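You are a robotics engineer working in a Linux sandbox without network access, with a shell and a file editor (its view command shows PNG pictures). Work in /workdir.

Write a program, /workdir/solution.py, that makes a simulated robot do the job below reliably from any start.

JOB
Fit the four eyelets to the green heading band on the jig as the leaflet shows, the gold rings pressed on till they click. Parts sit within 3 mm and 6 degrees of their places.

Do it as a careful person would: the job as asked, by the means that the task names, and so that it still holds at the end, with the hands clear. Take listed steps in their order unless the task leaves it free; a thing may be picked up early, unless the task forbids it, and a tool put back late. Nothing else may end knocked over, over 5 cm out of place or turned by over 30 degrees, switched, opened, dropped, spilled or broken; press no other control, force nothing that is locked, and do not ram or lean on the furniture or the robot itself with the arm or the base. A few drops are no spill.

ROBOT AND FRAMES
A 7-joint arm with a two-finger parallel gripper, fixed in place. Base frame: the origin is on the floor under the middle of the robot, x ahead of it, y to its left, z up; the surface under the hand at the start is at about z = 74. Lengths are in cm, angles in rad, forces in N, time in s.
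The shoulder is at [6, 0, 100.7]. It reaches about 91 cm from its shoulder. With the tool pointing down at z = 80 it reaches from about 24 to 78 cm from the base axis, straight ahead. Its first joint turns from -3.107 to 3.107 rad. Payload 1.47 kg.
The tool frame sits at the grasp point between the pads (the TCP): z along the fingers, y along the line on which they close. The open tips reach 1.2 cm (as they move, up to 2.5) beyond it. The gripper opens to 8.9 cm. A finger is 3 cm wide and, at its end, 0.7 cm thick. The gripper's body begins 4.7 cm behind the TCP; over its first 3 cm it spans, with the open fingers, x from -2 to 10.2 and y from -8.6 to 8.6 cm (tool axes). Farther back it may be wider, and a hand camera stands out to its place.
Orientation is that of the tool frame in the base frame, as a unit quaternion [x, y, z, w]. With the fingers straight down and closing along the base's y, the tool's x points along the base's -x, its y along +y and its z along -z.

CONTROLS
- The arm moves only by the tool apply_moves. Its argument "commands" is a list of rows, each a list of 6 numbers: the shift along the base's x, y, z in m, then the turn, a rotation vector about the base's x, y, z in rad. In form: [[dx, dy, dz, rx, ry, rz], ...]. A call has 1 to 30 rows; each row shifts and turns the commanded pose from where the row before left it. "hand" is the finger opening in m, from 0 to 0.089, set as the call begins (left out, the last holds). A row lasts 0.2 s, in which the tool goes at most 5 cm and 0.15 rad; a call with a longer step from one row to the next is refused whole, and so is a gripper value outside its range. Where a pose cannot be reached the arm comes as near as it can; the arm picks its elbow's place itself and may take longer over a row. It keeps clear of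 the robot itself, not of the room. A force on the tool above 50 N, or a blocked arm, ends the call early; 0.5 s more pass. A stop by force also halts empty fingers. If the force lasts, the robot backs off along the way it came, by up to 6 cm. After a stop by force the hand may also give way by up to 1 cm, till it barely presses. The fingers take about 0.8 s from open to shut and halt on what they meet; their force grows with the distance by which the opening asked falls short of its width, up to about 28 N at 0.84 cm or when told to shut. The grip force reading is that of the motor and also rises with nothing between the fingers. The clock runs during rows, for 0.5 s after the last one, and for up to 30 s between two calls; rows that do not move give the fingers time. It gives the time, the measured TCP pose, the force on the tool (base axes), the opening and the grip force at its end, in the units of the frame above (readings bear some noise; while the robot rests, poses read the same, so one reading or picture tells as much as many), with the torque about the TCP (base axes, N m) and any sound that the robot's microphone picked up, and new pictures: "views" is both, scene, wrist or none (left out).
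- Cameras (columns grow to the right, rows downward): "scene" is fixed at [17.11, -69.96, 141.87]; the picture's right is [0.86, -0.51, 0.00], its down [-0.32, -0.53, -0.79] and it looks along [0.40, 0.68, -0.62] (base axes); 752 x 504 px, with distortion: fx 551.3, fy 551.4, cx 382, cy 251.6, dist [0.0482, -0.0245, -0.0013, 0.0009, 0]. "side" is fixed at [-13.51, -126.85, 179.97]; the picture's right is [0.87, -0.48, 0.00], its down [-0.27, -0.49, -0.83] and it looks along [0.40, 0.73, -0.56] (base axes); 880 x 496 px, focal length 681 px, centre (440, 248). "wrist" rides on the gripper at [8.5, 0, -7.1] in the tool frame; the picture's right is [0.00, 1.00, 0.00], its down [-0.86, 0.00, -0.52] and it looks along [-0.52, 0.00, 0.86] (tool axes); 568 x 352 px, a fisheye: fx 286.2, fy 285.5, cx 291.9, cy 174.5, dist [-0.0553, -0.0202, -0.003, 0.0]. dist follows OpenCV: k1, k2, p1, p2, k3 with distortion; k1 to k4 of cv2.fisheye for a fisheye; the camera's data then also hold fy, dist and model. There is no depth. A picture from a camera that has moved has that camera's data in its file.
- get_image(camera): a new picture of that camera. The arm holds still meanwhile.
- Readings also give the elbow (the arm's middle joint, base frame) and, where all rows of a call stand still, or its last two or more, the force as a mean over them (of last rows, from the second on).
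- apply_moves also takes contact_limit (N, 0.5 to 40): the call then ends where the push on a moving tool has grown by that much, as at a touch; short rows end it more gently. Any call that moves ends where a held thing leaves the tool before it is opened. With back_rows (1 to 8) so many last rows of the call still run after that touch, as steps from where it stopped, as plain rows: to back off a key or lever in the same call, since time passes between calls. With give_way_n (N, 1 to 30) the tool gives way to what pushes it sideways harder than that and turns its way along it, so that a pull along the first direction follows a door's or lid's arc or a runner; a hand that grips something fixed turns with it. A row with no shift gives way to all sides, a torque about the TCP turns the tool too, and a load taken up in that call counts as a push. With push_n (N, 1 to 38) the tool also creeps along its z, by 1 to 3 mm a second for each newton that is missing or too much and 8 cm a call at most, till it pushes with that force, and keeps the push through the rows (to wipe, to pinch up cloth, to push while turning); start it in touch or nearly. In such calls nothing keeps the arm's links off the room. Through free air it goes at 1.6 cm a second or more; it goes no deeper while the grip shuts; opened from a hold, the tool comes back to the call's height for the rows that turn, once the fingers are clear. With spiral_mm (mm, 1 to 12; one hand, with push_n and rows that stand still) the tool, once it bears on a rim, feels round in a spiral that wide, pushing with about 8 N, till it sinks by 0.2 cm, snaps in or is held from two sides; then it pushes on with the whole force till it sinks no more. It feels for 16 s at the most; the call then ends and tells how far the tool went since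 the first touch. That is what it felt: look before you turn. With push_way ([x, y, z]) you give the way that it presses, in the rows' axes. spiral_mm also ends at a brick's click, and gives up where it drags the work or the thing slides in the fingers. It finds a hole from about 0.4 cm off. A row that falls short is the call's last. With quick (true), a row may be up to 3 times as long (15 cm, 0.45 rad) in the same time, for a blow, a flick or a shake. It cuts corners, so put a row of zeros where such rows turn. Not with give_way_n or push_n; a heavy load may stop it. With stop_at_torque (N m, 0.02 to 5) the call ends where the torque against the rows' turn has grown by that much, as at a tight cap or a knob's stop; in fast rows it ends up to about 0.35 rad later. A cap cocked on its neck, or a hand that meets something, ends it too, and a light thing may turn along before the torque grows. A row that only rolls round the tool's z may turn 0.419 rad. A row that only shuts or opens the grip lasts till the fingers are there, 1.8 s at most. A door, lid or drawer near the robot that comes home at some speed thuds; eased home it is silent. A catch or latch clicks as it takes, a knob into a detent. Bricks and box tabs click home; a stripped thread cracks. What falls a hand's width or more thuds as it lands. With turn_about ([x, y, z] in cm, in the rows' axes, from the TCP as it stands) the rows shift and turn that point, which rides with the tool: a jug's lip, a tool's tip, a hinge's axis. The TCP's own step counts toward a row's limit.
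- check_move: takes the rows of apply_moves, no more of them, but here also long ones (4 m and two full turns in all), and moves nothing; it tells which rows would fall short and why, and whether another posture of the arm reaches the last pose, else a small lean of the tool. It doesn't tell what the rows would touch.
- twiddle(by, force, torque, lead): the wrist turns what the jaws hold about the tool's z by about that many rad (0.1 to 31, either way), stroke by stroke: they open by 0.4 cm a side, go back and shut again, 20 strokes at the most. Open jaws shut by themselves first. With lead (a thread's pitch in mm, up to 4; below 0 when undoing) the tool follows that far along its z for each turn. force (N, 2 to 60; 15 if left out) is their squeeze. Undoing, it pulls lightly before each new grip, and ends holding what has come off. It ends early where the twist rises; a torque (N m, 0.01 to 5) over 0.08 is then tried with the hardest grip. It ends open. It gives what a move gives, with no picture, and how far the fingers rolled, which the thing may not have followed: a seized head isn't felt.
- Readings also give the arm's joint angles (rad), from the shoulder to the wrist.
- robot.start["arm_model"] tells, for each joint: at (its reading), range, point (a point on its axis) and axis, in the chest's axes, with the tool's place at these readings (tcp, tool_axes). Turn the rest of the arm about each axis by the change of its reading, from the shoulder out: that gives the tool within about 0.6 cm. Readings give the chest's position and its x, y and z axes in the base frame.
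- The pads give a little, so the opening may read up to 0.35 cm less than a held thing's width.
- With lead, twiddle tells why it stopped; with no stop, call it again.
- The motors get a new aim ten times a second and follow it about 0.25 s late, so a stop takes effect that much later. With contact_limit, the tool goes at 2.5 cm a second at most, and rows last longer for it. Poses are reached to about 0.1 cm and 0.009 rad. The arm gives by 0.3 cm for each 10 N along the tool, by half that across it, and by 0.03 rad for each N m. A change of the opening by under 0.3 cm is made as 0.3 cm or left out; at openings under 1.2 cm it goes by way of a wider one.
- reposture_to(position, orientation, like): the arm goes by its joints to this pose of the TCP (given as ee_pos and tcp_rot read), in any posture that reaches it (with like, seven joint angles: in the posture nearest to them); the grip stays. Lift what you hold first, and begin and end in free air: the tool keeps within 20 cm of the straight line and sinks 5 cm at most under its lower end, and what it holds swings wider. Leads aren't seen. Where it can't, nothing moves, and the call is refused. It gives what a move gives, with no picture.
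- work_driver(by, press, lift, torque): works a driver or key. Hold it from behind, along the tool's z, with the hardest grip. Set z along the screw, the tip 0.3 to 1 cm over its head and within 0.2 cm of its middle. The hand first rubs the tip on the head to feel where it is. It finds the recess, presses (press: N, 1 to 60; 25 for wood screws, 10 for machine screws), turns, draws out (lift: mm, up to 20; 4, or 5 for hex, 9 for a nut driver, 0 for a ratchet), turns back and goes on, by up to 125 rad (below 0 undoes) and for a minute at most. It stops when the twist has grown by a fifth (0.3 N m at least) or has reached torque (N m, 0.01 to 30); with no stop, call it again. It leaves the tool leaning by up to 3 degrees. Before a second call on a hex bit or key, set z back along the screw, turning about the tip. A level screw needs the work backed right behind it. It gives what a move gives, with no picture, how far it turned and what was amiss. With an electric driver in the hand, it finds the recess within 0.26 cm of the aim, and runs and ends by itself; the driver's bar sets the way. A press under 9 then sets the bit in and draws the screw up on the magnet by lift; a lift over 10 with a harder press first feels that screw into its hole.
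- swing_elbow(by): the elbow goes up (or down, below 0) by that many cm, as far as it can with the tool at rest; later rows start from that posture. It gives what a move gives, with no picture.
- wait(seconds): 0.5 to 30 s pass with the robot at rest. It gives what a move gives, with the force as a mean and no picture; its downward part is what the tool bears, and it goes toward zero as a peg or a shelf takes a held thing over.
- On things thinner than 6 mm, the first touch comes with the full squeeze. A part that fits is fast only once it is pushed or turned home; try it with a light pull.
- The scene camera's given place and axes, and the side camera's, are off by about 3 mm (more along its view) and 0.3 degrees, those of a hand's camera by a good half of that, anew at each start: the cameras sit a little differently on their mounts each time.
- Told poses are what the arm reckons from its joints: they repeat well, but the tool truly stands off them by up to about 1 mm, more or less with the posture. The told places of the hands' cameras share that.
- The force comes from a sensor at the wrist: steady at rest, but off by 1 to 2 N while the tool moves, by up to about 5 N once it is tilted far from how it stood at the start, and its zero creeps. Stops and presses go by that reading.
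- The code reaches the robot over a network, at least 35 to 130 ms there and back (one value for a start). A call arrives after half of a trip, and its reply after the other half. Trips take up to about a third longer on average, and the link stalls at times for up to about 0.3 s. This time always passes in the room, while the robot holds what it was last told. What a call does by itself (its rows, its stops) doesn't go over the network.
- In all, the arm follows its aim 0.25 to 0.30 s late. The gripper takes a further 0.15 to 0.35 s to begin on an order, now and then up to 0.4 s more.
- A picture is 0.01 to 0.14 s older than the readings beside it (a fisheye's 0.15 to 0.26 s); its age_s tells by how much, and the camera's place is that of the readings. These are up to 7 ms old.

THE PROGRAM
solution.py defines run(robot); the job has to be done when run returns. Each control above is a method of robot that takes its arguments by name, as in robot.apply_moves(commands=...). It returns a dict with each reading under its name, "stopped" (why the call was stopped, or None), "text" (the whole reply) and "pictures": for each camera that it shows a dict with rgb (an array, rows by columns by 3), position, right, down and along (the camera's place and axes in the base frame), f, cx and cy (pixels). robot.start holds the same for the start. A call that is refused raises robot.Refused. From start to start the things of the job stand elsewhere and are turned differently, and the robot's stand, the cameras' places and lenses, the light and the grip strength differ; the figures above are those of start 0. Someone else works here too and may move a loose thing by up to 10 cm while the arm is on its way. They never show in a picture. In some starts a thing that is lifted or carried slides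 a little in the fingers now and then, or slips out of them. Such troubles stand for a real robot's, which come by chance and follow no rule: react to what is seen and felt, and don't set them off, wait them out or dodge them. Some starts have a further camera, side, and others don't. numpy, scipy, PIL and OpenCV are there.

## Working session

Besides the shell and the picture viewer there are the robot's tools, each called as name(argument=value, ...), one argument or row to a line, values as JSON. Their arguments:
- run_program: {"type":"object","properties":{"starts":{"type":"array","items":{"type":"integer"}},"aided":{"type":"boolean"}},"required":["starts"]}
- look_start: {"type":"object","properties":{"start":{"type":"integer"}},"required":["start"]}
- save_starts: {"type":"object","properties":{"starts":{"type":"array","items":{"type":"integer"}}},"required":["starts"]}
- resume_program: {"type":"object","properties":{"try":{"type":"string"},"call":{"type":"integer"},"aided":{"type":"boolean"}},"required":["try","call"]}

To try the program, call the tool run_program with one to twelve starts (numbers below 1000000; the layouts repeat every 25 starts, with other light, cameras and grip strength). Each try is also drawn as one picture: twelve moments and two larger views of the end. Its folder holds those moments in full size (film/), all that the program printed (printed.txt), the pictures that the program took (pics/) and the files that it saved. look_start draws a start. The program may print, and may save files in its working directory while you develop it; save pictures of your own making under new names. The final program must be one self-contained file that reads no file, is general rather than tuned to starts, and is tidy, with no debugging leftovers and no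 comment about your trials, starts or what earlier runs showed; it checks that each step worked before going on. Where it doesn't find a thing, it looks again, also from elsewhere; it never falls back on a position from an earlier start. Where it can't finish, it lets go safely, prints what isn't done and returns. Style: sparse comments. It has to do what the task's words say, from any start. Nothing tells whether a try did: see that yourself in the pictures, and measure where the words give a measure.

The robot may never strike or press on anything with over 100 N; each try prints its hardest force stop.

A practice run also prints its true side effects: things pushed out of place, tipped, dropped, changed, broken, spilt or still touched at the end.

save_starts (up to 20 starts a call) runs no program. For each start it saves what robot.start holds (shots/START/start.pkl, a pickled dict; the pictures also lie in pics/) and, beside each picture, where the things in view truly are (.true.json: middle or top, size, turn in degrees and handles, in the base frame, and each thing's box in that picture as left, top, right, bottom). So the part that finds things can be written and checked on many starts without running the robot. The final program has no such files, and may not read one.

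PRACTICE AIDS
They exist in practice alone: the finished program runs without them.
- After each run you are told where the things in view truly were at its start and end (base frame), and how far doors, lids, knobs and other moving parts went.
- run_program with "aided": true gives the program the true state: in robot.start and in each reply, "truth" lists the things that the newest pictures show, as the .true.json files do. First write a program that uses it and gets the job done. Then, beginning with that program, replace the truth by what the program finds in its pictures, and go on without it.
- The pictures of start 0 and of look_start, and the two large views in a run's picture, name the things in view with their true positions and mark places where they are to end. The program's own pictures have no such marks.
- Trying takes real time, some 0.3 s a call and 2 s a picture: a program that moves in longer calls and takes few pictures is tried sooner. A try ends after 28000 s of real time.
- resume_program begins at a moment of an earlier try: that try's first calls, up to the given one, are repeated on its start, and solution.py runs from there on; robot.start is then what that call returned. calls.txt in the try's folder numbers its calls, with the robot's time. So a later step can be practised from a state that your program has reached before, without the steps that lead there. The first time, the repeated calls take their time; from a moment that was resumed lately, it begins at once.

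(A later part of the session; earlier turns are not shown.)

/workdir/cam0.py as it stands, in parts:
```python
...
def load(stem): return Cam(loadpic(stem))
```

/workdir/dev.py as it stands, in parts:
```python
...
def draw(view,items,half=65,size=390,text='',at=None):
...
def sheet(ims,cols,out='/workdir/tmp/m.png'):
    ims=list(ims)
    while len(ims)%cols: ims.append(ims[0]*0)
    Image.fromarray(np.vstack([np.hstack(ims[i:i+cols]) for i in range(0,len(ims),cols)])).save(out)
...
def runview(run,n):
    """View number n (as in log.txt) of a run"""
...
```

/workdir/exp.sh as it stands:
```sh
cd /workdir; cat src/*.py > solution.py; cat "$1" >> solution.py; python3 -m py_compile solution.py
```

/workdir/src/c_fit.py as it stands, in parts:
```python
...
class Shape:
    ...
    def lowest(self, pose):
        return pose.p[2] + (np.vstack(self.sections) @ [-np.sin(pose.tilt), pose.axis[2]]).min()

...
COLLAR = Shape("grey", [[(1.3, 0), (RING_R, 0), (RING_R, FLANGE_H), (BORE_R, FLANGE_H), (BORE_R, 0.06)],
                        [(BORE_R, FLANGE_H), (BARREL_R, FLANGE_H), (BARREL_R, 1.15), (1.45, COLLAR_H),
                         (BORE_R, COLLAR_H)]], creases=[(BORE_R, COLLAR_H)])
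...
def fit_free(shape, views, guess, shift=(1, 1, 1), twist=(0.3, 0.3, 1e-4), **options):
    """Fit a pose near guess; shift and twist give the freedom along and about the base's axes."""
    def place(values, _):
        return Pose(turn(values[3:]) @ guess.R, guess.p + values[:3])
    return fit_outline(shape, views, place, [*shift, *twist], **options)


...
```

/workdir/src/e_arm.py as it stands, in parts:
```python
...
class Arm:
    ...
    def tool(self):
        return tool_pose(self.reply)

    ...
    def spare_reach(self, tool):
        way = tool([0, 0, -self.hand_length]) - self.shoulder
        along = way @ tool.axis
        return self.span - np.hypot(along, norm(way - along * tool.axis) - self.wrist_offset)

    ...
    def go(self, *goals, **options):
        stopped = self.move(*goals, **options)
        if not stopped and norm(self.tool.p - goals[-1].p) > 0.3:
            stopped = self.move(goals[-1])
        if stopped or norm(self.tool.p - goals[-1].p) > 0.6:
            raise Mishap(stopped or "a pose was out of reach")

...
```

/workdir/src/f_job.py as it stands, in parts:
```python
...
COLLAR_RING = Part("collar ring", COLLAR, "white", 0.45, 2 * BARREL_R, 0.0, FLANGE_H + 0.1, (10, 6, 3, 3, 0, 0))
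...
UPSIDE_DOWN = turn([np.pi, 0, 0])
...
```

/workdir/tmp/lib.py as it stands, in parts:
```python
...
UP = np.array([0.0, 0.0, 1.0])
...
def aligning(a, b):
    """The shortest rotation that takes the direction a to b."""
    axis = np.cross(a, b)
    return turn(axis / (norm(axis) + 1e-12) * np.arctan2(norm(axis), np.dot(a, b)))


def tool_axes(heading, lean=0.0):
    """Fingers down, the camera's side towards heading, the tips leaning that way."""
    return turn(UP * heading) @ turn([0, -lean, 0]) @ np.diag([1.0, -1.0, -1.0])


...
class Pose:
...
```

run_program(
  starts=[1,2,3,4,5,6,7,8,9,10,11,12],
)

```text
start 1: the program ran to its end; ended at 833 s after 586 calls; force stops 0; side effects: none; picture: runs/012_start1/film.png
truly, at the start (base frame, cm): collar ring middle [45.9, 19.7, 74.7], turned -178.0 degrees; collar ring middle [63.8, 18.6, 75.6], turned 99.0 degrees; collar ring middle [68.9, 35.4, 74.7], turned -123.0 degrees; collar ring middle [88.6, 16.6, 74.7], turned 77.0 degrees; heading band middle [68.2, -10.0, 75.8], turned -90.0 degrees; face ring middle [55.2, -41.5, 75.3], turned -90.0 degrees; face ring middle [54.5, -50.7, 75.3], turned -91.0 degrees; face ring middle [64.3, -40.8, 75.3], turned -94.0 degrees; face ring middle [64.2, -49.8, 75.3], turned -96.0 degrees
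truly, at the end (base frame, cm): collar ring middle [55.2, -14.9, 76.2], turned 129.0 degrees; collar ring middle [55.2, -24.9, 76.2], turned 65.0 degrees; collar ring middle [55.2, -5.0, 76.2], turned -158.0 degrees; collar ring middle [48.6, 4.5, 75.5], turned 150.0 degrees; heading band middle [51.9, -10.1, 76.3], turned -78.0 degrees; face ring middle [48.4, 4.5, 75.9], turned 68.0 degrees; face ring middle [54.5, -50.7, 75.3], turned -91.0 degrees; face ring middle [55.2, 5.0, 75.9], turned 151.0 degrees; face ring middle [64.2, -49.8, 75.3], turned -96.0 degrees; eyelet leaflet middle [87.4, -21.0, 87.3], turned -95.0 degrees
Not done: 0 collar rings are not on their pegs, the band is on the jig, 4 gold rings are not pressed home (stopped in row 25: the held thing left the tool; the commanded pose is now the measured one).
253s snap@19; 254s fit_gold_ring: stopped in row 3: the held thing left the tool; the commande; 285s fit_gold_ring: stopped in row 25: the held thing left the tool; the command cpu 74

start 2: the program ran to its end; ended at 866 s after 706 calls; force stops 0; side effects: none; picture: runs/012_start2/film.png
truly, at the start (base frame, cm): collar ring middle [81.5, 30.9, 74.7], turned -49.0 degrees; collar ring middle [73.5, 26.4, 74.7], turned 96.0 degrees; collar ring middle [40.2, 27.6, 74.7], turned -92.0 degrees; collar ring middle [41.4, 6.7, 74.7], turned -39.0 degrees; heading band middle [68.2, 0.0, 75.8], turned -90.0 degrees; face ring middle [55.1, -32.8, 75.3], turned -91.0 degrees; face ring middle [55.2, -39.5, 75.3], turned -90.0 degrees; face ring middle [64.1, -31.5, 75.3], turned -87.0 degrees; face ring middle [65.1, -38.8, 75.3], turned -90.0 degrees
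truly, at the end (base frame, cm): collar ring middle [54.5, 4.9, 76.8], turned -67.0 degrees; collar ring middle [54.7, 14.9, 76.8], turned 89.0 degrees; collar ring middle [54.0, -15.0, 76.9], turned -166.0 degrees; collar ring middle [54.2, -5.0, 76.9], turned -59.0 degrees; heading band middle [54.4, 0.0, 76.7], turned -91.0 degrees; face ring middle [54.5, 14.9, 77.3], turned -13.0 degrees; face ring middle [54.1, -5.0, 77.3], turned -31.0 degrees; face ring middle [54.4, 4.9, 77.3], turned -13.0 degrees; face ring middle [53.8, -15.0, 77.3], turned -80.0 degrees
Not done: 0 collar rings are not on their pegs, the band is on the jig, 1 gold rings are not pressed home (no loose gold ring was found).
247s snap@16; 288s snap@17; 327s snap@15; 368s snap@20; 369s fit_gold_ring: stopped in row 6: the held thing left the tool; the commande; 406s fit_gold_ring: stopped in row 13: the held thing left the tool; the command; 438s fit_gold_ring: no loose gold ring was found; 468s fit_gold_ring: no loose gold ring was found; 499s fit_gold_ring: no loose gold ring was found; 529s fit_gold_ring: no loose gold ring was found; 560s fit_gold_ring: no loose gold ring was found; 590s fit_gold_ring: no loose gold ring was found; 620s fit_gold_ring: no loose gold ring was found; 651s fit_gold_ring: no loose gold ring was found; 681s fit_gold_ring: no loose gold ring was found; 711s fit_gold_ring: no loose gold ring was found; 741s fit_gold_ring: no loose gold ring was found; 771s fit_gold_ring: no loose gold ring was found; 801s fit_gold_ring: no loose gold ring was found; 832s fit_gold_ring: no loose gold ring was found; 862s fit_gold_ring: no loose gold ring was found cpu 72

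start 3: the program ran to its end; ended at 1775 s after 1016 calls; force stops 0; side effects: none; picture: runs/012_start3/film.png
truly, at the start (base frame, cm): collar ring middle [37.4, 8.1, 74.7], turned 81.0 degrees; collar ring middle [72.9, 32.1, 74.7], turned 45.0 degrees; collar ring middle [65.5, 21.7, 75.5], turned -141.0 degrees; collar ring middle [54.5, 29.8, 75.6], turned -141.0 degrees; heading band middle [68.2, -10.0, 75.8], turned -90.0 degrees; face ring middle [54.9, -41.9, 75.3], turned -84.0 degrees; face ring middle [55.2, -49.5, 75.3], turned -90.0 degrees; face ring middle [64.3, -40.6, 75.3], turned -90.0 degrees; face ring middle [63.8, -47.9, 75.3], turned -91.0 degrees
truly, at the end (base frame, cm): collar ring middle [55.2, -15.1, 76.2], turned 163.0 degrees; collar ring middle [55.2, 5.0, 76.2], turned 13.0 degrees; collar ring middle [55.2, -25.0, 76.2], turned -165.0 degrees; collar ring middle [55.1, -5.0, 76.2], turned 179.0 degrees; heading band middle [55.0, -10.1, 76.1], turned -90.0 degrees; face ring middle [55.2, 5.0, 76.7], turned -7.0 degrees; face ring middle [55.0, -15.1, 77.5], turned 29.0 degrees; face ring middle [55.1, -5.0, 76.7], turned -33.0 degrees; face ring middle [55.2, -15.1, 76.7], turned 53.0 degrees
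p@28; 391s fit_gold_ring: stopped in row 5: the held thing left the tool; the commande; 530s fit_gold_ring: a gold ring would not go on; 594s fit_gold_ring: stopped in row 6: the held thing left the tool; the commande; 741s fit_gold_ring: a gold ring would not go on; 861s fit_gold_ring: a gold ring would not go on; 966s fit_gold_ring: a gold ring would not go on; 1073s fit_gold_ring: a gold ring would not go on; 1091s approach_ring: a pose was out of reach; 1188s fit_gold_ring: a gold ring would not go on; 1205s approach_ring: a pose was out of reach; 1215s approach_ring: a pose was out of reach; 1233s fit_gold_ring: a pose was out of reach; 1248s approach_ring: a pose was out of reach; 1259s approach_ring: a pose was out of reach; 1273s approach_ring: a place could not be looked at; 1293s approach_ring: a pose was out of reach; 1302s fit_gold_ring: a pose was out of reach; 1319s approach_ring: a pose was out of reach; 1329s approach_ring: a pose was out of reach; 1360s approach_ring: a pose was out of reach; 1371s fit_gold_ring: a pose was out of reach; 1386s approach_ring: a pose was out of reach; 1396s approach_ring: a pose was out of reach; 1410s approach_ring: a place could not be looked at; 1427s approach_ring: a pose was out of reach; 1436s fit_gold_ring: a pose was out of reach; 1458s approach_ring: a pose was out of reach; 1472s approach_ring: a pose was out of reach; 1486s approach_ring: a place could not be looked at; 1505s approach_ring: a pose was out of reach; 1514s fit_gold_ring: a pose was out of reach; 1527s approach_ring: a pose was out of reach; 1540s approach_ring: a pose was out of reach; 1554s approach_ring: a place could not be looked at; 1575s approach_ring: a pose was out of reach; 1582s fit_gold_ring: a pose was out of reach; 1593s approach_ring: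 a pose was out of reach; 1603s approach_ring: a pose was out of reach; 1617s approach_ring: a place could not be looked at; 1632s approach_ring: a pose was out of reach; 1644s fit_gold_ring: a pose was out of reach; 1655s approach_ring: a pose was out of reach; 1670s approach_ring: a pose was out of reach; 1684s approach_ring: a place could not be looked at; 1702s approach_ring: a pose was out of reach; 1713s fit_gold_ring: a pose was out of reach; 1725s approach_ring: a pose was out of reach; 1736s approach_ring: a pose was out of reach; 1750s approach_ring: a place could not be looked at; 1768s approach_ring: a pose was out of reach; 1772s fit_gold_ring: a pose was out of reach cpu 143

start 4: the program ran to its end; ended at 2285 s after 1102 calls; force stops 0; side effects: none; picture: runs/012_start4/film.png
truly, at the start (base frame, cm): collar ring middle [61.6, 49.1, 74.7], turned 48.0 degrees; collar ring middle [45.8, 32.8, 74.7], turned 20.0 degrees; collar ring middle [45.5, 15.1, 74.7], turned -50.0 degrees; collar ring middle [80.4, 37.6, 74.7], turned -55.0 degrees; heading band middle [68.2, 0.0, 75.8], turned -90.0 degrees; face ring middle [55.2, -31.5, 75.3], turned -90.0 degrees; face ring middle [54.7, -38.7, 75.3], turned -92.0 degrees; face ring middle [64.2, -31.8, 75.3], turned -90.0 degrees; face ring middle [64.2, -39.8, 75.3], turned -90.0 degrees
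truly, at the end (base frame, cm): collar ring middle [55.1, -5.0, 76.2], turned -125.0 degrees; collar ring middle [55.2, 5.0, 76.2], turned -11.0 degrees; collar ring middle [55.2, -15.0, 76.2], turned -100.0 degrees; collar ring middle [55.2, 15.0, 76.2], turned -78.0 degrees; heading band middle [55.2, -0.1, 76.1], turned -90.0 degrees; face ring middle [55.2, 15.0, 76.7], turned -14.0 degrees; face ring middle [55.2, -5.2, 77.5], turned -109.0 degrees; face ring middle [55.2, 5.0, 76.7], turned -12.0 degrees; face ring middle [55.1, -5.0, 76.7], turned -164.0 degrees; eyelet leaflet middle [88.2, 4.0, 87.3], turned -78.0 degrees
Not done: 0 collar rings are not on their pegs, the band is on the jig, 2 gold rings are not pressed home (stopped in row 8: the held thing left the tool; the commanded pose is now the measured one).
253s snap@14; 300s snap@24; 343s snap@21; 345s fit_gold_ring: stopped in row 6: the held thing left the tool; the commande; 479s fit_gold_ring: a gold ring would not go on; 593s fit_gold_ring: a gold ring would not go on; 702s fit_gold_ring: a gold ring would not go on; 816s fit_gold_ring: a gold ring would not go on; 921s fit_gold_ring: a gold ring would not go on; 1033s fit_gold_ring: a gold ring would not go on; 1174s fit_gold_ring: no loose gold ring was found; 1227s approach_ring: a pose was out of reach; 1238s approach_ring: a pose was out of reach; 1256s fit_gold_ring: a pose was out of reach; 1410s fit_gold_ring: a gold ring would not go on; 1518s fit_gold_ring: a gold ring would not go on; 1623s fit_gold_ring: a gold ring would not go on; 1726s fit_gold_ring: a gold ring would not go on; 1829s fit_gold_ring: a gold ring would not go on; 1927s fit_gold_ring: no loose gold ring was found; 2044s fit_gold_ring: a gold ring would not go on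; 2192s fit_gold_ring: no loose gold ring was found; 2281s fit_gold_ring: stopped in row 8: the held thing left the tool; the commande cpu 152

start 5: the program ran to its end; ended at 1652 s after 844 calls; force stops 2, the hardest at 183 N; side effects: none; picture: runs/012_start5/film.png
truly, at the start (base frame, cm): collar ring middle [56.9, 29.2, 75.4], turned -148.0 degrees; collar ring middle [44.2, -0.8, 74.7], turned 74.0 degrees; collar ring middle [47.4, 32.7, 74.7], turned 73.0 degrees; collar ring middle [76.8, 19.5, 74.7], turned -144.0 degrees; heading band middle [68.2, 0.0, 75.8], turned -90.0 degrees; face ring middle [54.6, -30.3, 75.3], turned -91.0 degrees; face ring middle [55.7, -39.8, 75.3], turned -93.0 degrees; face ring middle [64.2, -31.8, 75.3], turned -90.0 degrees; face ring middle [64.5, -40.1, 75.3], turned -90.0 degrees
truly, at the end (base frame, cm): collar ring middle [55.2, 15.0, 76.2], turned -76.0 degrees; collar ring middle [55.2, -15.0, 76.2], turned 71.0 degrees; collar ring middle [55.1, -5.0, 76.2], turned -40.0 degrees; collar ring middle [55.2, 5.0, 76.2], turned -140.0 degrees; heading band middle [55.1, 0.0, 76.1], turned -90.0 degrees; face ring middle [55.2, 15.0, 76.7], turned 136.0 degrees; face ring middle [63.1, 18.0, 75.3], turned 43.0 degrees; face ring middle [56.9, 15.6, 77.2], turned 33.0 degrees; face ring middle [61.1, 16.1, 75.3], turned -122.0 degrees; eyelet leaflet middle [88.4, -12.1, 87.3], turned -83.0 degrees
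Not done: 0 collar rings are not on their pegs, the band is on the jig, 4 gold rings are not pressed home (stopped in row 2: the force on the tool passed its limit at 51 N (the readings are from after the stop); the commanded pose is now the measured one).
248s snap@22; 250s fit_gold_ring: stopped in row 5: the held thing left the tool; the commande; 277s fit_gold_ring: stopped in row 6: the held thing left the tool; the commande; 379s fit_gold_ring: a gold ring would not go on; 484s fit_gold_ring: a gold ring would not go on; 513s fit_gold_ring: the grip on a gold ring failed; 617s fit_gold_ring: a gold ring would not go on; 733s fit_gold_ring: a gold ring would not go on; 803s fit_gold_ring: a gold ring slipped out of the fingers; 892s fit_gold_ring: stopped in row 7: the held thing left the tool; the commande; 913s fit_gold_ring: stopped in row 2: the held thing left the tool; the commande; 1011s fit_gold_ring: a gold ring would not go on; 1135s fit_gold_ring: a pose was out of reach; 1152s fit_gold_ring: the fingers met something beside a gold ring; 1174s fit_gold_ring: the grip on a gold ring failed; 1200s fit_gold_ring: the fingers met something beside a gold ring; 1303s fit_gold_ring: a gold ring would not go on; 1330s fit_gold_ring: a pose was out of reach; 1443s fit_gold_ring: a gold ring would not go on; 1546s fit_gold_ring: a gold ring would not go on; 1646s fit_gold_ring: stopped in row 2: the force on the tool passed its limit at  cpu 97

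start 6: the program ran to its end; ended at 396 s after 282 calls; force stops 1, the hardest at 50 N; side effects: none; picture: runs/012_start6/film.png
truly, at the start (base frame, cm): collar ring middle [47.6, 25.6, 74.7], turned 60.0 degrees; collar ring middle [44.2, 35.8, 74.7], turned 81.0 degrees; collar ring middle [70.3, 26.4, 74.7], turned -40.0 degrees; collar ring middle [72.2, 35.1, 74.7], turned -129.0 degrees; heading band middle [68.2, 0.0, 75.8], turned -90.0 degrees; face ring middle [55.2, -32.3, 75.3], turned -84.0 degrees; face ring middle [55.2, -39.5, 75.3], turned -90.0 degrees; face ring middle [63.9, -31.9, 75.3], turned -99.0 degrees; face ring middle [64.0, -39.6, 75.3], turned -96.0 degrees
truly, at the end (base frame, cm): collar ring middle [55.1, -15.0, 76.2], turned 12.0 degrees; collar ring middle [55.2, -5.0, 76.2], turned 35.0 degrees; collar ring middle [55.2, 15.0, 76.2], turned -19.0 degrees; collar ring middle [55.2, 5.0, 76.2], turned -154.0 degrees; heading band middle [55.2, -0.1, 76.1], turned -90.0 degrees; face ring middle [55.2, 15.0, 76.7], turned 3.0 degrees; face ring middle [55.1, -15.0, 76.7], turned -37.0 degrees; face ring middle [55.2, 5.0, 76.7], turned -38.0 degrees; face ring middle [55.2, -5.0, 76.7], turned -25.0 degrees; eyelet leaflet middle [88.7, -9.2, 87.3], turned -87.0 degrees
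All four eyelets are fitted and have clicked.
257s snap@15; 299s snap@19; 344s snap@22; 386s snap@23 cpu 26

start 7: the program ran to its end; ended at 568 s after 330 calls; force stops 0; side effects: none; picture: runs/012_start7/film.png
truly, at the start (base frame, cm): collar ring middle [77.3, 29.8, 74.7], turned -167.0 degrees; collar ring middle [42.6, 24.1, 74.7], turned 157.0 degrees; collar ring middle [35.5, 37.6, 74.7], turned -109.0 degrees; collar ring middle [62.9, 31.2, 75.5], turned 20.0 degrees; heading band middle [68.2, 0.0, 75.8], turned -90.0 degrees; face ring middle [54.6, -30.6, 75.3], turned -93.0 degrees; face ring middle [55.2, -39.5, 75.3], turned -90.0 degrees; face ring middle [63.9, -31.4, 75.3], turned -80.0 degrees; face ring middle [64.0, -38.0, 75.3], turned -89.0 degrees; eyelet leaflet middle [88.0, -0.9, 87.3], turned -105.0 degrees
truly, at the end (base frame, cm): collar ring middle [55.2, -5.0, 76.2], turned 164.0 degrees; collar ring middle [55.2, -15.0, 76.2], turned 134.0 degrees; collar ring middle [55.2, 5.0, 76.2], turned -167.0 degrees; collar ring middle [61.8, 23.6, 74.7], turned -146.0 degrees; heading band middle [68.2, 0.0, 75.8], turned -90.0 degrees; face ring middle [54.6, -30.6, 75.3], turned -93.0 degrees; face ring middle [55.2, -39.5, 75.3], turned -90.0 degrees; face ring middle [63.9, -31.4, 75.3], turned -80.0 degrees; face ring middle [64.0, -38.0, 75.3], turned -89.0 degrees; eyelet leaflet middle [88.0, -0.9, 87.3], turned -105.0 degrees
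Not done: 1 collar rings are not on their pegs, the band is not on the jig, 4 gold rings are not pressed home (the grip on a collar ring failed).
68s fit_collar: stopped in row 10: the held thing left the tool; the command; 141s fit_collar: stopped in row 4: the held thing left the tool; the commande; 159s fit_collar: the fingers met something beside a collar ring; 175s fit_collar: the fingers met something beside a collar ring; 208s fit_collar: the fingers met something beside a collar ring; 227s fit_collar: the fingers met something beside a collar ring; 248s fit_collar: stopped in row 13: the held thing left the tool; the command; 272s fit_collar: the grip on a collar ring failed; 312s fit_collar: the fingers met something beside a collar ring; 334s fit_collar: the fingers met something beside a collar ring; 352s fit_collar: the fingers met something beside a collar ring; 371s fit_collar: the fingers met something beside a collar ring; 402s fit_collar: the fingers met something beside a collar ring; 494s fit_collar: the fingers met something beside a collar ring; 525s fit_collar: the grip on a collar ring failed; 536s fit_collar: the fingers met something beside a collar ring; 564s fit_collar: the grip on a collar ring failed; 568s thud@-1 cpu 71

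start 8: the program ran to its end; ended at 755 s after 646 calls; force stops 0; side effects: none; picture: runs/012_start8/film.png
truly, at the start (base frame, cm): collar ring middle [53.9, 37.5, 75.4], turned 149.0 degrees; collar ring middle [56.4, 52.0, 75.5], turned 127.0 degrees; collar ring middle [72.7, 35.0, 74.7], turned 78.0 degrees; collar ring middle [59.9, 62.1, 74.7], turned 33.0 degrees; heading band middle [68.2, 10.0, 75.8], turned -90.0 degrees; face ring middle [55.2, -21.5, 75.3], turned -90.0 degrees; face ring middle [55.1, -30.1, 75.3], turned -96.0 degrees; face ring middle [64.3, -20.4, 75.3], turned -96.0 degrees; face ring middle [63.8, -30.6, 75.3], turned -89.0 degrees
truly, at the end (base frame, cm): collar ring middle [55.2, -5.0, 76.2], turned 137.0 degrees; collar ring middle [56.4, 52.0, 75.5], turned 127.0 degrees; collar ring middle [55.2, 5.0, 76.2], turned 56.0 degrees; collar ring middle [55.2, 15.0, 76.2], turned 1.0 degrees; heading band middle [68.2, 10.0, 75.8], turned -90.0 degrees; face ring middle [55.2, -21.5, 75.3], turned -90.0 degrees; face ring middle [55.1, -30.1, 75.3], turned -96.0 degrees; face ring middle [64.3, -20.4, 75.3], turned -96.0 degrees; face ring middle [63.8, -30.6, 75.3], turned -89.0 degrees
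s out of reach; 260s approach_ring: a pose was out of reach; 262s approach_ring: a pose was out of reach; 263s approach_ring: a pose was out of reach; 289s fit_collar: a pose was out of reach; 295s approach_ring: a pose was out of reach; 297s approach_ring: a pose was out of reach; 299s approach_ring: a pose was out of reach; 324s fit_collar: a pose was out of reach; 331s approach_ring: a pose was out of reach; 332s approach_ring: a pose was out of reach; 334s approach_ring: a pose was out of reach; 359s fit_collar: a pose was out of reach; 366s approach_ring: a pose was out of reach; 368s approach_ring: a pose was out of reach; 370s approach_ring: a pose was out of reach; 395s fit_collar: a pose was out of reach; 402s approach_ring: a pose was out of reach; 404s approach_ring: a pose was out of reach; 405s approach_ring: a pose was out of reach; 431s fit_collar: a pose was out of reach; 437s approach_ring: a pose was out of reach; 439s approach_ring: a pose was out of reach; 441s approach_ring: a pose was out of reach; 467s fit_collar: a pose was out of reach; 473s approach_ring: a pose was out of reach; 475s approach_ring: a pose was out of reach; 477s approach_ring: a pose was out of reach; 503s fit_collar: a pose was out of reach; 510s approach_ring: a pose was out of reach; 511s approach_ring: a pose was out of reach; 513s approach_ring: a pose was out of reach; 539s fit_collar: a pose was out of reach; 545s approach_ring: a pose was out of reach; 547s approach_ring: a pose was out of reach; 549s approach_ring: a pose was out of reach; 574s fit_collar: a pose was out of reach; 581s approach_ring: a pose was out of reach; 583s approach_ring: a pose was out of reach; 584s approach_ring: a pose was out of reach; 609s fit_collar: a pose was out of reach; 616s approach_ring: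 a pose was out of reach; 618s approach_ring: a pose was out of reach; 619s approach_ring: a pose was out of reach; 645s fit_collar: a pose was out of reach; 651s approach_ring: a pose was out of reach; 653s approach_ring: a pose was out of reach; 655s approach_ring: a pose was out of reach; 680s fit_collar: a pose was out of reach; 686s approach_ring: a pose was out of reach; 688s approach_ring: a pose was out of reach; 690s approach_ring: a pose was out of reach; 716s fit_collar: a pose was out of reach; 723s approach_ring: a pose was out of reach; 724s approach_ring: a pose was out of reach; 726s approach_ring: a pose was out of reach; 751s fit_collar: a pose was out of reach cpu 55

start 9: the program ran to its end; ended at 381 s after 281 calls; force stops 0; side effects: none; picture: runs/012_start9/film.png
truly, at the start (base frame, cm): collar ring middle [75.2, 34.4, 74.7], turned 36.0 degrees; collar ring middle [77.2, 25.8, 74.7], turned 97.0 degrees; collar ring middle [47.9, 2.4, 74.7], turned 162.0 degrees; collar ring middle [56.3, 25.4, 75.2], turned 15.0 degrees; heading band middle [68.2, 0.0, 75.8], turned -90.0 degrees; face ring middle [55.1, -33.0, 75.3], turned -93.0 degrees; face ring middle [55.2, -39.5, 75.3], turned -90.0 degrees; face ring middle [64.5, -33.2, 75.3], turned -94.0 degrees; face ring middle [64.2, -39.8, 75.3], turned -90.0 degrees
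truly, at the end (base frame, cm): collar ring middle [55.2, 5.0, 76.2], turned 16.0 degrees; collar ring middle [55.2, -5.0, 76.2], turned 70.0 degrees; collar ring middle [55.3, -15.0, 76.2], turned 143.0 degrees; collar ring middle [55.2, 15.0, 76.2], turned -56.0 degrees; heading band middle [55.2, 0.0, 76.1], turned -90.0 degrees; face ring middle [55.2, 15.0, 76.7], turned -23.0 degrees; face ring middle [55.3, -15.0, 76.7], turned -37.0 degrees; face ring middle [55.2, 5.0, 76.7], turned -19.0 degrees; face ring middle [55.2, -5.0, 76.7], turned -31.0 degrees; eyelet leaflet middle [90.6, 0.8, 87.3], turned -90.0 degrees
All four eyelets are fitted and have clicked.
249s snap@14; 292s snap@27; 332s snap@18; 372s snap@24 cpu 25

start 10: the program ran to its end; ended at 1885 s after 1048 calls; force stops 0; side effects: none; picture: runs/012_start10/film.png
truly, at the start (base frame, cm): collar ring middle [49.3, 47.1, 74.7], turned -132.0 degrees; collar ring middle [72.1, 26.4, 74.7], turned 37.0 degrees; collar ring middle [76.6, 37.6, 74.7], turned -144.0 degrees; collar ring middle [81.8, 16.8, 74.7], turned -54.0 degrees; heading band middle [68.2, 0.0, 75.8], turned -90.0 degrees; face ring middle [55.5, -33.1, 75.3], turned -96.0 degrees; face ring middle [55.2, -39.5, 75.3], turned -90.0 degrees; face ring middle [64.2, -33.1, 75.3], turned -85.0 degrees; face ring middle [64.2, -39.8, 75.3], turned -90.0 degrees
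truly, at the end (base frame, cm): collar ring middle [55.2, -15.0, 76.2], turned 154.0 degrees; collar ring middle [55.2, -5.1, 76.2], turned 19.0 degrees; collar ring middle [55.2, 5.0, 76.2], turned 175.0 degrees; collar ring middle [55.2, 15.0, 76.2], turned -144.0 degrees; heading band middle [62.7, 2.0, 76.0], turned -60.0 degrees; face ring middle [55.2, 15.0, 76.7], turned -129.0 degrees; face ring middle [54.8, 14.9, 77.9], turned 61.0 degrees; face ring middle [57.8, 12.9, 77.1], turned -76.0 degrees; face ring middle [56.9, 19.0, 76.7], turned 140.0 degrees; eyelet leaflet middle [84.6, -10.6, 87.3], turned -94.0 degrees
Not done: 0 collar rings are not on their pegs, the band is on the jig, 4 gold rings are not pressed home (a pose was out of reach).
277s snap@27; 279s fit_gold_ring: stopped in row 7: the held thing left the tool; the commande; 352s fit_gold_ring: stopped in row 9: the held thing left the tool; the commande; 373s fit_gold_ring: the grip on a gold ring failed; 477s fit_gold_ring: a gold ring would not go on; 569s fit_gold_ring: a gold ring would not go on; 760s fit_gold_ring: a gold ring would not go on; 808s fit_gold_ring: a pose was out of reach; 884s fit_gold_ring: no loose gold ring was found; 962s fit_gold_ring: no loose gold ring was found; 1036s fit_gold_ring: no loose gold ring was found; 1060s fit_gold_ring: the fingers met something beside a gold ring; 1180s approach_ring: a pose was out of reach; 1187s approach_ring: a pose was out of reach; 1197s approach_ring: a pose was out of reach; 1210s fit_gold_ring: a pose was out of reach; 1219s approach_ring: a pose was out of reach; 1231s approach_ring: a pose was out of reach; 1239s approach_ring: a pose was out of reach; 1252s approach_ring: a pose was out of reach; 1262s approach_ring: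 a pose was out of reach; 1280s fit_gold_ring: a pose was out of reach; 1289s approach_ring: a pose was out of reach; 1294s approach_ring: a pose was out of reach; 1307s approach_ring: a pose was out of reach; 1351s approach_ring: a pose was out of reach; 1369s fit_gold_ring: a pose was out of reach; 1383s approach_ring: a pose was out of reach; 1388s approach_ring: a pose was out of reach; 1516s fit_gold_ring: a gold ring would not go on; 1657s fit_gold_ring: a gold ring would not go on; 1775s fit_gold_ring: a gold ring would not go on; 1805s fit_gold_ring: the fingers met something beside a gold ring; 1823s fit_gold_ring: stopped in row 5: the held thing left the tool; the commande; 1878s fit_gold_ring: a pose was out of reach cpu 157

start 11: the program ran to its end; ended at 408 s after 292 calls; force stops 0; side effects: none; picture: runs/012_start11/film.png
truly, at the start (base frame, cm): collar ring middle [72.7, 41.5, 74.7], turned 170.0 degrees; collar ring middle [57.6, 45.1, 75.2], turned -31.0 degrees; collar ring middle [35.0, 11.8, 74.7], turned 5.0 degrees; collar ring middle [71.0, 26.7, 74.7], turned -175.0 degrees; heading band middle [68.2, 0.0, 75.8], turned -90.0 degrees; face ring middle [55.5, -31.6, 75.3], turned -91.0 degrees; face ring middle [55.0, -39.6, 75.3], turned -98.0 degrees; face ring middle [64.3, -32.8, 75.3], turned -84.0 degrees; face ring middle [64.2, -40.7, 75.3], turned -98.0 degrees
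truly, at the end (base frame, cm): collar ring middle [55.2, -5.0, 76.2], turned 160.0 degrees; collar ring middle [55.3, 15.0, 76.2], turned -54.0 degrees; collar ring middle [55.3, -15.0, 76.2], turned -31.0 degrees; collar ring middle [55.3, 5.0, 76.2], turned 152.0 degrees; heading band middle [55.3, 0.0, 76.1], turned -90.0 degrees; face ring middle [55.3, 15.0, 76.7], turned -2.0 degrees; face ring middle [55.2, -5.0, 76.7], turned -34.0 degrees; face ring middle [55.3, -15.0, 76.7], turned -31.0 degrees; face ring middle [55.3, 5.0, 76.7], turned -27.0 degrees; eyelet leaflet middle [90.7, -1.5, 87.3], turned -94.0 degrees
All four eyelets are fitted and have clicked.
98s fit_collar: stopped in row 18: the held thing left the tool; the command; 267s snap@17; 311s snap@18; 357s snap@18; 398s snap@21 cpu 26

start 12: the program ran to its end; ended at 370 s after 268 calls; force stops 0; side effects: none; picture: runs/012_start12/film.png
truly, at the start (base frame, cm): collar ring middle [55.4, 24.8, 74.7], turned -102.0 degrees; collar ring middle [48.0, 39.6, 74.7], turned 159.0 degrees; collar ring middle [47.0, 24.1, 74.7], turned -167.0 degrees; collar ring middle [67.4, 48.1, 74.7], turned -169.0 degrees; heading band middle [73.2, 0.0, 75.8], turned -90.0 degrees; face ring middle [60.5, -32.2, 75.3], turned -87.0 degrees; face ring middle [60.2, -39.5, 75.3], turned -90.0 degrees; face ring middle [69.7, -30.9, 75.3], turned -92.0 degrees; face ring middle [69.9, -39.4, 75.3], turned -92.0 degrees
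truly, at the end (base frame, cm): collar ring middle [60.2, -5.0, 76.2], turned -53.0 degrees; collar ring middle [60.3, 5.0, 76.2], turned 121.0 degrees; collar ring middle [60.2, -15.0, 76.2], turned 147.0 degrees; collar ring middle [60.2, 15.0, 76.2], turned 180.0 degrees; heading band middle [60.1, 0.0, 76.1], turned -90.0 degrees; face ring middle [60.2, 15.0, 76.7], turned 0.0 degrees; face ring middle [60.2, -15.0, 76.7], turned -35.0 degrees; face ring middle [60.3, 5.0, 76.7], turned -21.0 degrees; face ring middle [60.2, -5.0, 76.7], turned -46.0 degrees; eyelet leaflet middle [94.7, 9.1, 87.3], turned -81.0 degrees
All four eyelets are fitted and have clicked.
236s snap@16; 281s snap@20; 320s snap@14; 361s snap@16 cpu 24
```

```bash
cd /workdir; grep -v "fit_level\|loose_rings\|plan_grip" runs/012_start7/log.txt | cut -c1-230 | awk '$1>125 && $1<230'
```

```text
 127.1 measure_ring  collar ring [V35wr] [63.8  31.2  75.19]  -> P[63.15 31.11 74.59] ax[-0.41 -0.01  0.91] h-0.00 
 130.6 measure_ring  collar ring [V35wr, V36wr] [63.15 31.11 74.59]  -> P[63.24 31.18 74.78] ax[-0.42 -0.    0.91] h0.06 
 130.6 approach_ring  -> [P[63.24 31.18 74.78] ax[-0.42 -0.    0.91] h0.06, P[63.24 31.18 74.78] ax[-0.42 -0.    0.91] h0.16, P[62.01 31.17 77.46] ax[ 0.42  0.   -0.91] h0.16] 
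 135.6 feel  P[62.01 31.17 77.46] ax[ 0.42  0.   -0.91] h0.16 3.00 0.20  -> None | [62.02, 31.19, 77.47] F[-0.4, -0.1, 0.1] w4.23 g0.1 
 137.2 set_opening  0.00  -> None | [62.01, 31.19, 77.51] F[-0.3, -0.2, 1.9] w3.0 g28.2 
 137.2 check_hold  {'resting': True} -> [V37wr, 0.07] P[-0.05  0.04  3.  ] ax[ 0.01  0.   -1.  ] h-0.00 w3.0 last F(P[63.22 31.14 74.77] ax[-0.41 -0.    0.91] h0.16 v[-0.03  0.04  0.   -0.01  0.  ] q0.81 a0.85)
 138.9 grip  -> None J[1.6, 1.452, -1.419, 1.752, 1.546, 0.976, -0.309]
 141.3    STOP/HEARD stopped in row 4: the held thing left the tool; the commanded pose is now the measured one | [59.26, 22.93, 81.94] F[-0.3, 0.7, -0.2] w0.0 g20.0 
 141.3 lower_onto RAISED Mishap('stopped in row 4: the held thing left the tool; the commanded pose is now the measured one')
 141.3 fit_collar RAISED Mishap('stopped in row 4: the held thing left the tool; the commanded pose is now the measured one')
 142.6 let_go   -> None 
 145.4 measure_ring  collar ring [V39wr] [55.   26.8  75.19]  -> P[54.95 26.67 75.13] ax[-0.1  -0.39  0.91] h-0.09 
 149.4 measure_ring  collar ring [V39wr, V40wr] [54.95 26.67 75.13]  -> P[54.99 26.55 75.62] ax[ 0.11  0.39 -0.92] h-0.02 
 154.4 measure_ring  collar ring [V39wr, V40wr, V41wr] [54.99 26.55 75.62]  -> P[55.01 26.56 75.65] ax[ 0.1   0.38 -0.92] h-0.02 
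 154.4 approach_ring  -> [P[55.01 26.56 75.65] ax[ 0.1   0.38 -0.92] h-0.02, P[55.14 27.07 74.4 ] ax[-0.1  -0.38  0.92] h0.82, P[54.61 25.58 77.39] ax[ 0.39  0.66 -0.64] h0.68] 
 159.3 feel  P[54.61 25.58 77.39] ax[ 0.39  0.66 -0.64] h0.68 3.00 0.20  -> stopped in row 7: the force on the tool changed by as much a | [54.55, 25.29, 78.24] F[-0.4, -1.5, 0.0] w4.23 g0.6 
 159.3 grip RAISED Mishap('the fingers met something beside a collar ring')
 159.3 fit_collar RAISED Mishap('the fingers met something beside a collar ring')
 160.9 let_go   -> None 
 164.9 measure_ring  collar ring [V43wr] [55.   26.8  75.19]  -> P[54.91 26.51 75.39] ax[ 0.07  0.38 -0.92] h-0.01 
 169.3 measure_ring  collar ring [V43wr, V44wr] [54.91 26.51 75.39]  -> P[55.04 26.58 75.65] ax[ 0.08  0.38 -0.92] h-0.02 
 169.3 approach_ring  -> [P[55.04 26.58 75.65] ax[ 0.08  0.38 -0.92] h-0.02, P[55.15 27.1  74.4 ] ax[-0.08 -0.38  0.92] h1.19, P[54.88 25.8  77.46] ax[ 0.2   0.68 -0.7 ] h1.15] 
 175.3 feel  P[54.88 25.8  77.46] ax[ 0.2   0.68 -0.7 ] h1.15 3.00 0.20  -> stopped in row 9: the force on the tool changed by as much a | [54.78, 25.64, 77.84] F[-0.8, -1.8, 0.9] w4.32 g0.7 
 175.3 grip RAISED Mishap('the fingers met something beside a collar ring')
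 175.3 fit_collar RAISED Mishap('the fingers met something beside a collar ring')
 177.1 let_go   -> None 
 181.5 measure_ring  collar ring [V46wr] [55.4  26.8  75.19]  -> P[55.18 26.66 75.44] ax[-0.01  0.4  -0.92] h0.00 
 187.7 measure_ring  collar ring [V46wr, V47wr] [55.18 26.66 75.44]  -> P[55.26 26.92 75.28] ax[-0.02 -0.33  0.94] h0.00 
 193.9 measure_ring  collar ring [V46wr, V47wr, V48wr] [55.26 26.92 75.28]  -> P[55.26 26.74 75.71] ax[ 0.01  0.41 -0.91] h-0.00 
 201.8 measure_ring  collar ring [V47wr, V48wr, V49wr] [55.26 26.74 75.71]  -> P[55.26 26.7  75.75] ax[ 0.02  0.4  -0.92] h-0.00 
 201.8 approach_ring  -> [P[55.26 26.7  75.75] ax[ 0.02  0.4  -0.92] h-0.00, P[55.29 27.23 74.5 ] ax[-0.02 -0.4   0.92] h1.18, P[55.23 25.95 77.52] ax[ 0.12  0.63 -0.77] h1.13] 
 207.7 feel  P[55.23 25.95 77.52] ax[ 0.12  0.63 -0.77] h1.13 3.00 0.20  -> stopped in row 9: the force on the tool changed by as much a | [55.22, 25.71, 78.09] F[-0.3, -1.5, -0.1] w4.29 g0.4 
 207.7 grip RAISED Mishap('the fingers met something beside a collar ring')
 207.7 fit_collar RAISED Mishap('the fingers met something beside a collar ring')
 209.3 let_go   -> None 
 213.5 measure_ring  collar ring [V51wr] [55.4  26.8  75.19]  -> P[55.02 26.8  74.75] ax[-0.   -0.36  0.93] h0.00 
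 217.3 measure_ring  collar ring [V51wr, V52wr] [55.02 26.8  74.75]  -> P[55.25 26.77 75.51] ax[-0.01  0.4  -0.91] h0.00 
 222.0 measure_ring  collar ring [V51wr, V52wr, V53wr] [55.25 26.77 75.51]  -> P[55.26 26.8  75.59] ax[ 0.01  0.4  -0.92] h-0.00 
 222.0 approach_ring  -> [P[55.26 26.8  75.59] ax[ 0.01  0.4  -0.92] h-0.00, P[55.27 27.34 74.34] ax[-0.01 -0.4   0.92] h0.99, P[55.09 25.75 77.32] ax[ 0.25  0.73 -0.64] h0.84] 
 226.7 feel  P[55.09 25.75 77.32] ax[ 0.25  0.73 -0.64] h0.84 3.00 0.20  -> stopped in row 7: the force on the tool changed by as much a | [55.03, 25.44, 78.17] F[-0.3, -1.3, 0.4] w4.32 g0.0 
 226.7 grip RAISED Mishap('the fingers met something beside a collar ring')
 226.7 fit_collar RAISED Mishap('the fingers met something beside a collar ring')
 228.3 let_go   -> None 
```

```bash
cd /workdir && grep -v "fit_level\|loose_rings" runs/012_start8/log.txt | cut -c1-230 | grep -B4 -m2 RAISED; cat shots/8/pics/000_scene.true.json | cut -c1-700; tail -12 runs/012_start5/log.txt | cut -c1-250
```

```text
 142.0 lower_onto  P[55.21 14.93 75.5 ] ax[0. 0. 1.] h0.29 1.05 0.25 PEG  -> None h=0.11 J[0.983, 0.545, -0.906, 2.431, -0.97, -0.511, 1.031]
 143.3 set_opening  4.30  -> None | [54.64, 14.81, 78.94] F[-0.3, -0.7, 0.5] w4.25 g0.1 
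 147.1 collar_sits  V38wr 5.00  -> True 
 147.1 fit_collar   -> False 
 150.5 approach_ring RAISED Mishap('a pose was out of reach')
 152.4 approach_ring RAISED Mishap('a pose was out of reach')
{"time_s": 0.0, "things": [{"name": "collar ring", "centre": [53.9, 37.5, 75.4], "size": [4.5, 4.5, 1.4], "yaw": 149.0, "tilt": 20, "foot_top_z": [73.6, 77.1], "box": [312, 179, 330, 195]}, {"name": "collar ring", "centre": [56.4, 52.0, 75.5], "size": [4.5, 4.5, 1.4], "yaw": 127.0, "tilt": 25, "foot_top_z": [73.5, 77.5], "box": [300, 146, 317, 158]}, {"name": "collar ring", "centre": [72.7, 35.0, 74.7], "size": [4.5, 4.5, 1.4], "yaw": 78.0, "tilt": 0, "foot_top_z": [74.0, 75.4], "box": [388, 168, 406, 181]}, {"name": "collar ring", "centre": [59.9, 62.1, 74.7], "size": [4.5, 4.5, 1.4], "yaw": 33.0, "tilt": 0, "foot_top_z": [74.0, 75.4], "box": [300, 127, 317, 139]}, {"name": "heading band", 
1631.6 set_opening  0.00  -> None | [55.72, -39.78, 77.17] F[-0.4, -0.4, -0.2] w4.36 g28.0 
1631.6 check_hold  {'resting': True} -> [V218wr, 0.12] P[0.07 0.   2.27] ax[-0.04 -0.   -1.  ] h-0.00 w4.36 last F(P[ 55.73 -39.84  74.9 ] ax[-0.01  0.03  1.  ] h-1.37 v[0.06 0.   0.   0.03 0.  ] q0.60 a0.43)
1633.3 grip  -> None J[-0.414, 0.808, -0.356, 1.442, 0.316, 0.949, 0.524]
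1639.6 check_hold   -> [V219wr, 0.24] P[-0.03  0.1   2.26] ax[ 0.01 -0.   -1.  ] h-0.00 w4.36 last F(P[53.4  14.39 79.19] ax[-0.04 -0.01  1.  ] h0.30 v[-0.23  0.1   0.37  0.03  0.  ] q0.49 a0.34)
1639.6     fit_level RIM [V219wr] [ 0.   -0.12 -0.  ] 0.14
1646.1    STOP/HEARD stopped in row 2: the force on the tool passed its limit at 51 N (the readings are from after the stop); the commanded pose is now the measured one | [55.41, 15.15, 80.08] F[-1.6, -1.0, 2.5] w4.36 g27.7 
1646.1 lower_onto RAISED Mishap('stopped in row 2: the force on the tool passed its limit at 51 N (the readings are from after the stop); the commanded pose is now the measure
1646.1 fit_gold_ring RAISED Mishap('stopped in row 2: the force on the tool passed its limit at 51 N (the readings are from after the stop); the commanded pose is now the measure
1647.2 feel  P[55.41 15.15 75.79] ax[ 0.02  0.01 -1.  ] h0.30 {'step': 0.3} -> stopped in row 3: the force on the tool changed by as much a | [55.44, 15.16, 80.09] F[-0.9, -0.4, 1.1] w4.36 g27.8 
1648.6 set_opening  5.80  -> None | [55.43, 15.16, 80.07] F[-0.2, -0.4, -0.1] w5.8 g0.0 
1650.0 let_go   -> None 
1651.0 let_go   -> None 
```

```bash
cd /workdir && cat > tmp/t2.py <<'E'
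import sys; sys.path.insert(0,'/workdir')
from dev import *
V=[runview('012_start7',n) for n in (39,40,41)]
up=fit_free(COLLAR,V,Pose(aligning(UP,np.array([-0.1,-0.39,0.91])),np.array([54.95,26.67,75.13])),reaches=COLLAR_RING.reaches)
dn=fit_free(COLLAR,V,Pose(aligning(-UP,np.array([0.1,0.38,-0.92]))@UPSIDE_DOWN,np.array([55.01,26.56,75.65])),reaches=COLLAR_RING.reaches)
for f in (up,dn): print(f.pose.p,f.pose.axis,f.quality,f.accuracy,COLLAR.lowest(f.pose))
sheet([draw(v,[(COLLAR,f.pose)],half=90,size=360) for f in (up,dn) for v in V],3)
st=pickle.load(open('shots/8/start.pkl','rb')); print(st['arm_model'])
E
python3 tmp/t2.py; grep -o "^ *[0-9.]* \(grip\|lower_onto\)\| J\[.*" runs/012_start8/log.txt | paste - - | head; sed -n 108,118p runs/012_start8/calls.txt;  grep -v "fit_level" runs/012_start8/log.txt | awk '$1>147 && $1<160' | cut -c1-200
```

```text
[55.052 26.693 75.297] [-0.082 -0.415  0.906] 0.617680337944399 0.3673908203742777 74.34506136653887
[55.01  26.556 75.651] [ 0.098  0.38  -0.92 ] 0.7672687308993685 0.6198202844292845 73.831093602086
{'at': [0.83392, -0.22235, 0.02077, 2.13768, 0.00506, 1.22557, -2.28743], 'range': [[-3.05433, 3.05433], [-2.02458, 2.05949], [-3.05433, 3.05433], [-0.05236, 3.15905], [-3.05433, 3.05433], [-1.65806, 3.10669], [-3.05433, 3.05433]], 'point': [[6.0, 0.0, 0.0], [6.0, 0.0, 0.0], [1.66, -4.79, 28.58], [5.02, -0.92, 29.74], [27.93, 25.34, 25.46], [27.93, 25.34, 25.46], [32.93, 31.07, 15.77]], 'axis': [[0.0, 0.0, 1.0], [-0.7405, 0.672, 0.0], [-0.1483, -0.1634, 0.9754], [-0.754, 0.6569, -0.0046], [0.6195, 0.7086, -0.3378], [-0.7529, 0.6582, 0.0001], [0.0003, 0.0006, -1.0]], 'slides': [False, False, False, False, False, False, False], 'tcp': [32.94, 31.08, 0.79], 'tool_axes': [[-1.0, 0.0017, -0.0003], [0.0017, 1.0, 0.0006], [0.0003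, 0.0006, -1.0]]}
  63.0 grip	 J[0.691, 0.52, -0.021, 2.002, -0.426, 0.312, 0.927]
  73.8 lower_onto	 J[-0.056, 0.361, -0.045, 2.155, 0.028, 0.616, -0.014]
  96.9 grip	 J[0.33, 1.03, 0.253, 1.112, -0.302, 0.731, 0.143]
 106.6 lower_onto	 J[-0.08, 0.278, 0.154, 2.416, -0.178, 0.15, 0.131]
 129.4 grip	 J[0.609, 1.201, 0.435, 0.995, -0.702, 0.449, 0.349]
 142.0 lower_onto	 J[0.983, 0.545, -0.906, 2.431, -0.97, -0.511, 1.031]
108 159.2 s apply_moves
109 160.0 s apply_moves
110 160.1 s get_image
111 160.2 s get_image
112 161.2 s apply_moves
113 162.0 s apply_moves
114 164.6 s apply_moves
115 164.6 s get_image
116 164.8 s get_image
117 164.9 s get_image
118 169.9 s apply_moves
 147.1 collar_sits  V38wr 5.00  -> True 
 147.1 fit_collar   -> False 
 147.1 loose_rings  collar ring V39wr  -> [] 
 147.1 loose_rings  collar ring V40sc  -> [[56.6 52.8 75.2]] 
 150.5 approach_ring RAISED Mishap('a pose was out of reach')
 150.5 loose_rings  collar ring V41si  -> [[64.2 54.  75.2]] 
 152.4 approach_ring RAISED Mishap('a pose was out of reach')
 156.1 loose_rings  collar ring V42wr  -> [[56.2 52.4 75.2]] 
```

View /workdir/tmp/m.png

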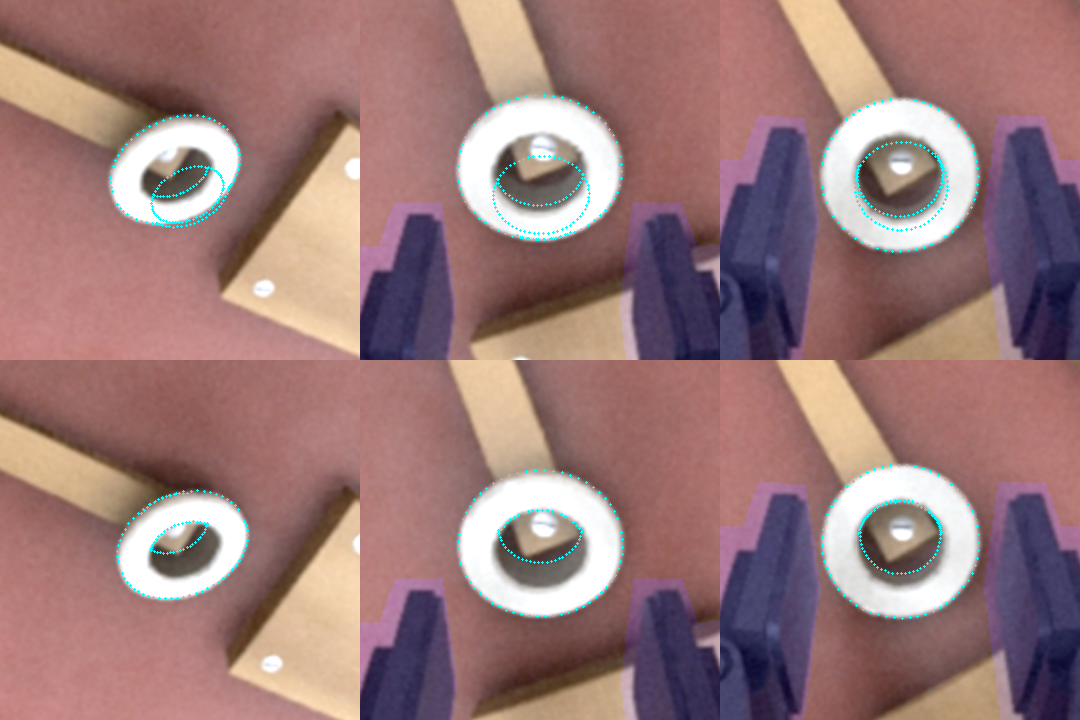

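```bash
cd /workdir && awk '$2>146.5 && $2<153' runs/012_start8/calls.txt; cat > tmp/e1.py <<'E'

def run(robot):
    arm=Arm(robot)
    def st(t): r=arm.reply; print(t,r['time_s'],r['ee_pos'],np.round(arm.tool.axis,2),r['joint angles'],r['elbow'],round(arm.spare_reach(arm.tool),1),r['stopped'])
    st('start'); print(robot.start['text'][-600:])
    g=Pose(tool_axes(0.3),np.array([48,12,92.]))
    arm.go(g); st('mid')
    arm.reply=robot.swing_elbow(by=30); st('swing'); print(arm.reply['text'][:300])
    arm.reply=robot.reposture_to(position=list(g.p),orientation=list(Rotation.from_matrix(g.R).as_quat()),like=[0.3,0,0,2.1,0,1,0]); st('repost'); print(arm.reply['text'][:300])
    print(robot.check_move(commands=[[0.4,0,0,0,0,0]]))
E
sh exp.sh tmp/e1.py
```

```text
97 147.1 s apply_moves
98 147.2 s get_image
99 147.3 s get_image
100 147.4 s get_image
101 149.7 s apply_moves
102 150.5 s apply_moves
103 150.5 s get_image
104 151.5 s apply_moves
105 152.4 s apply_moves
```

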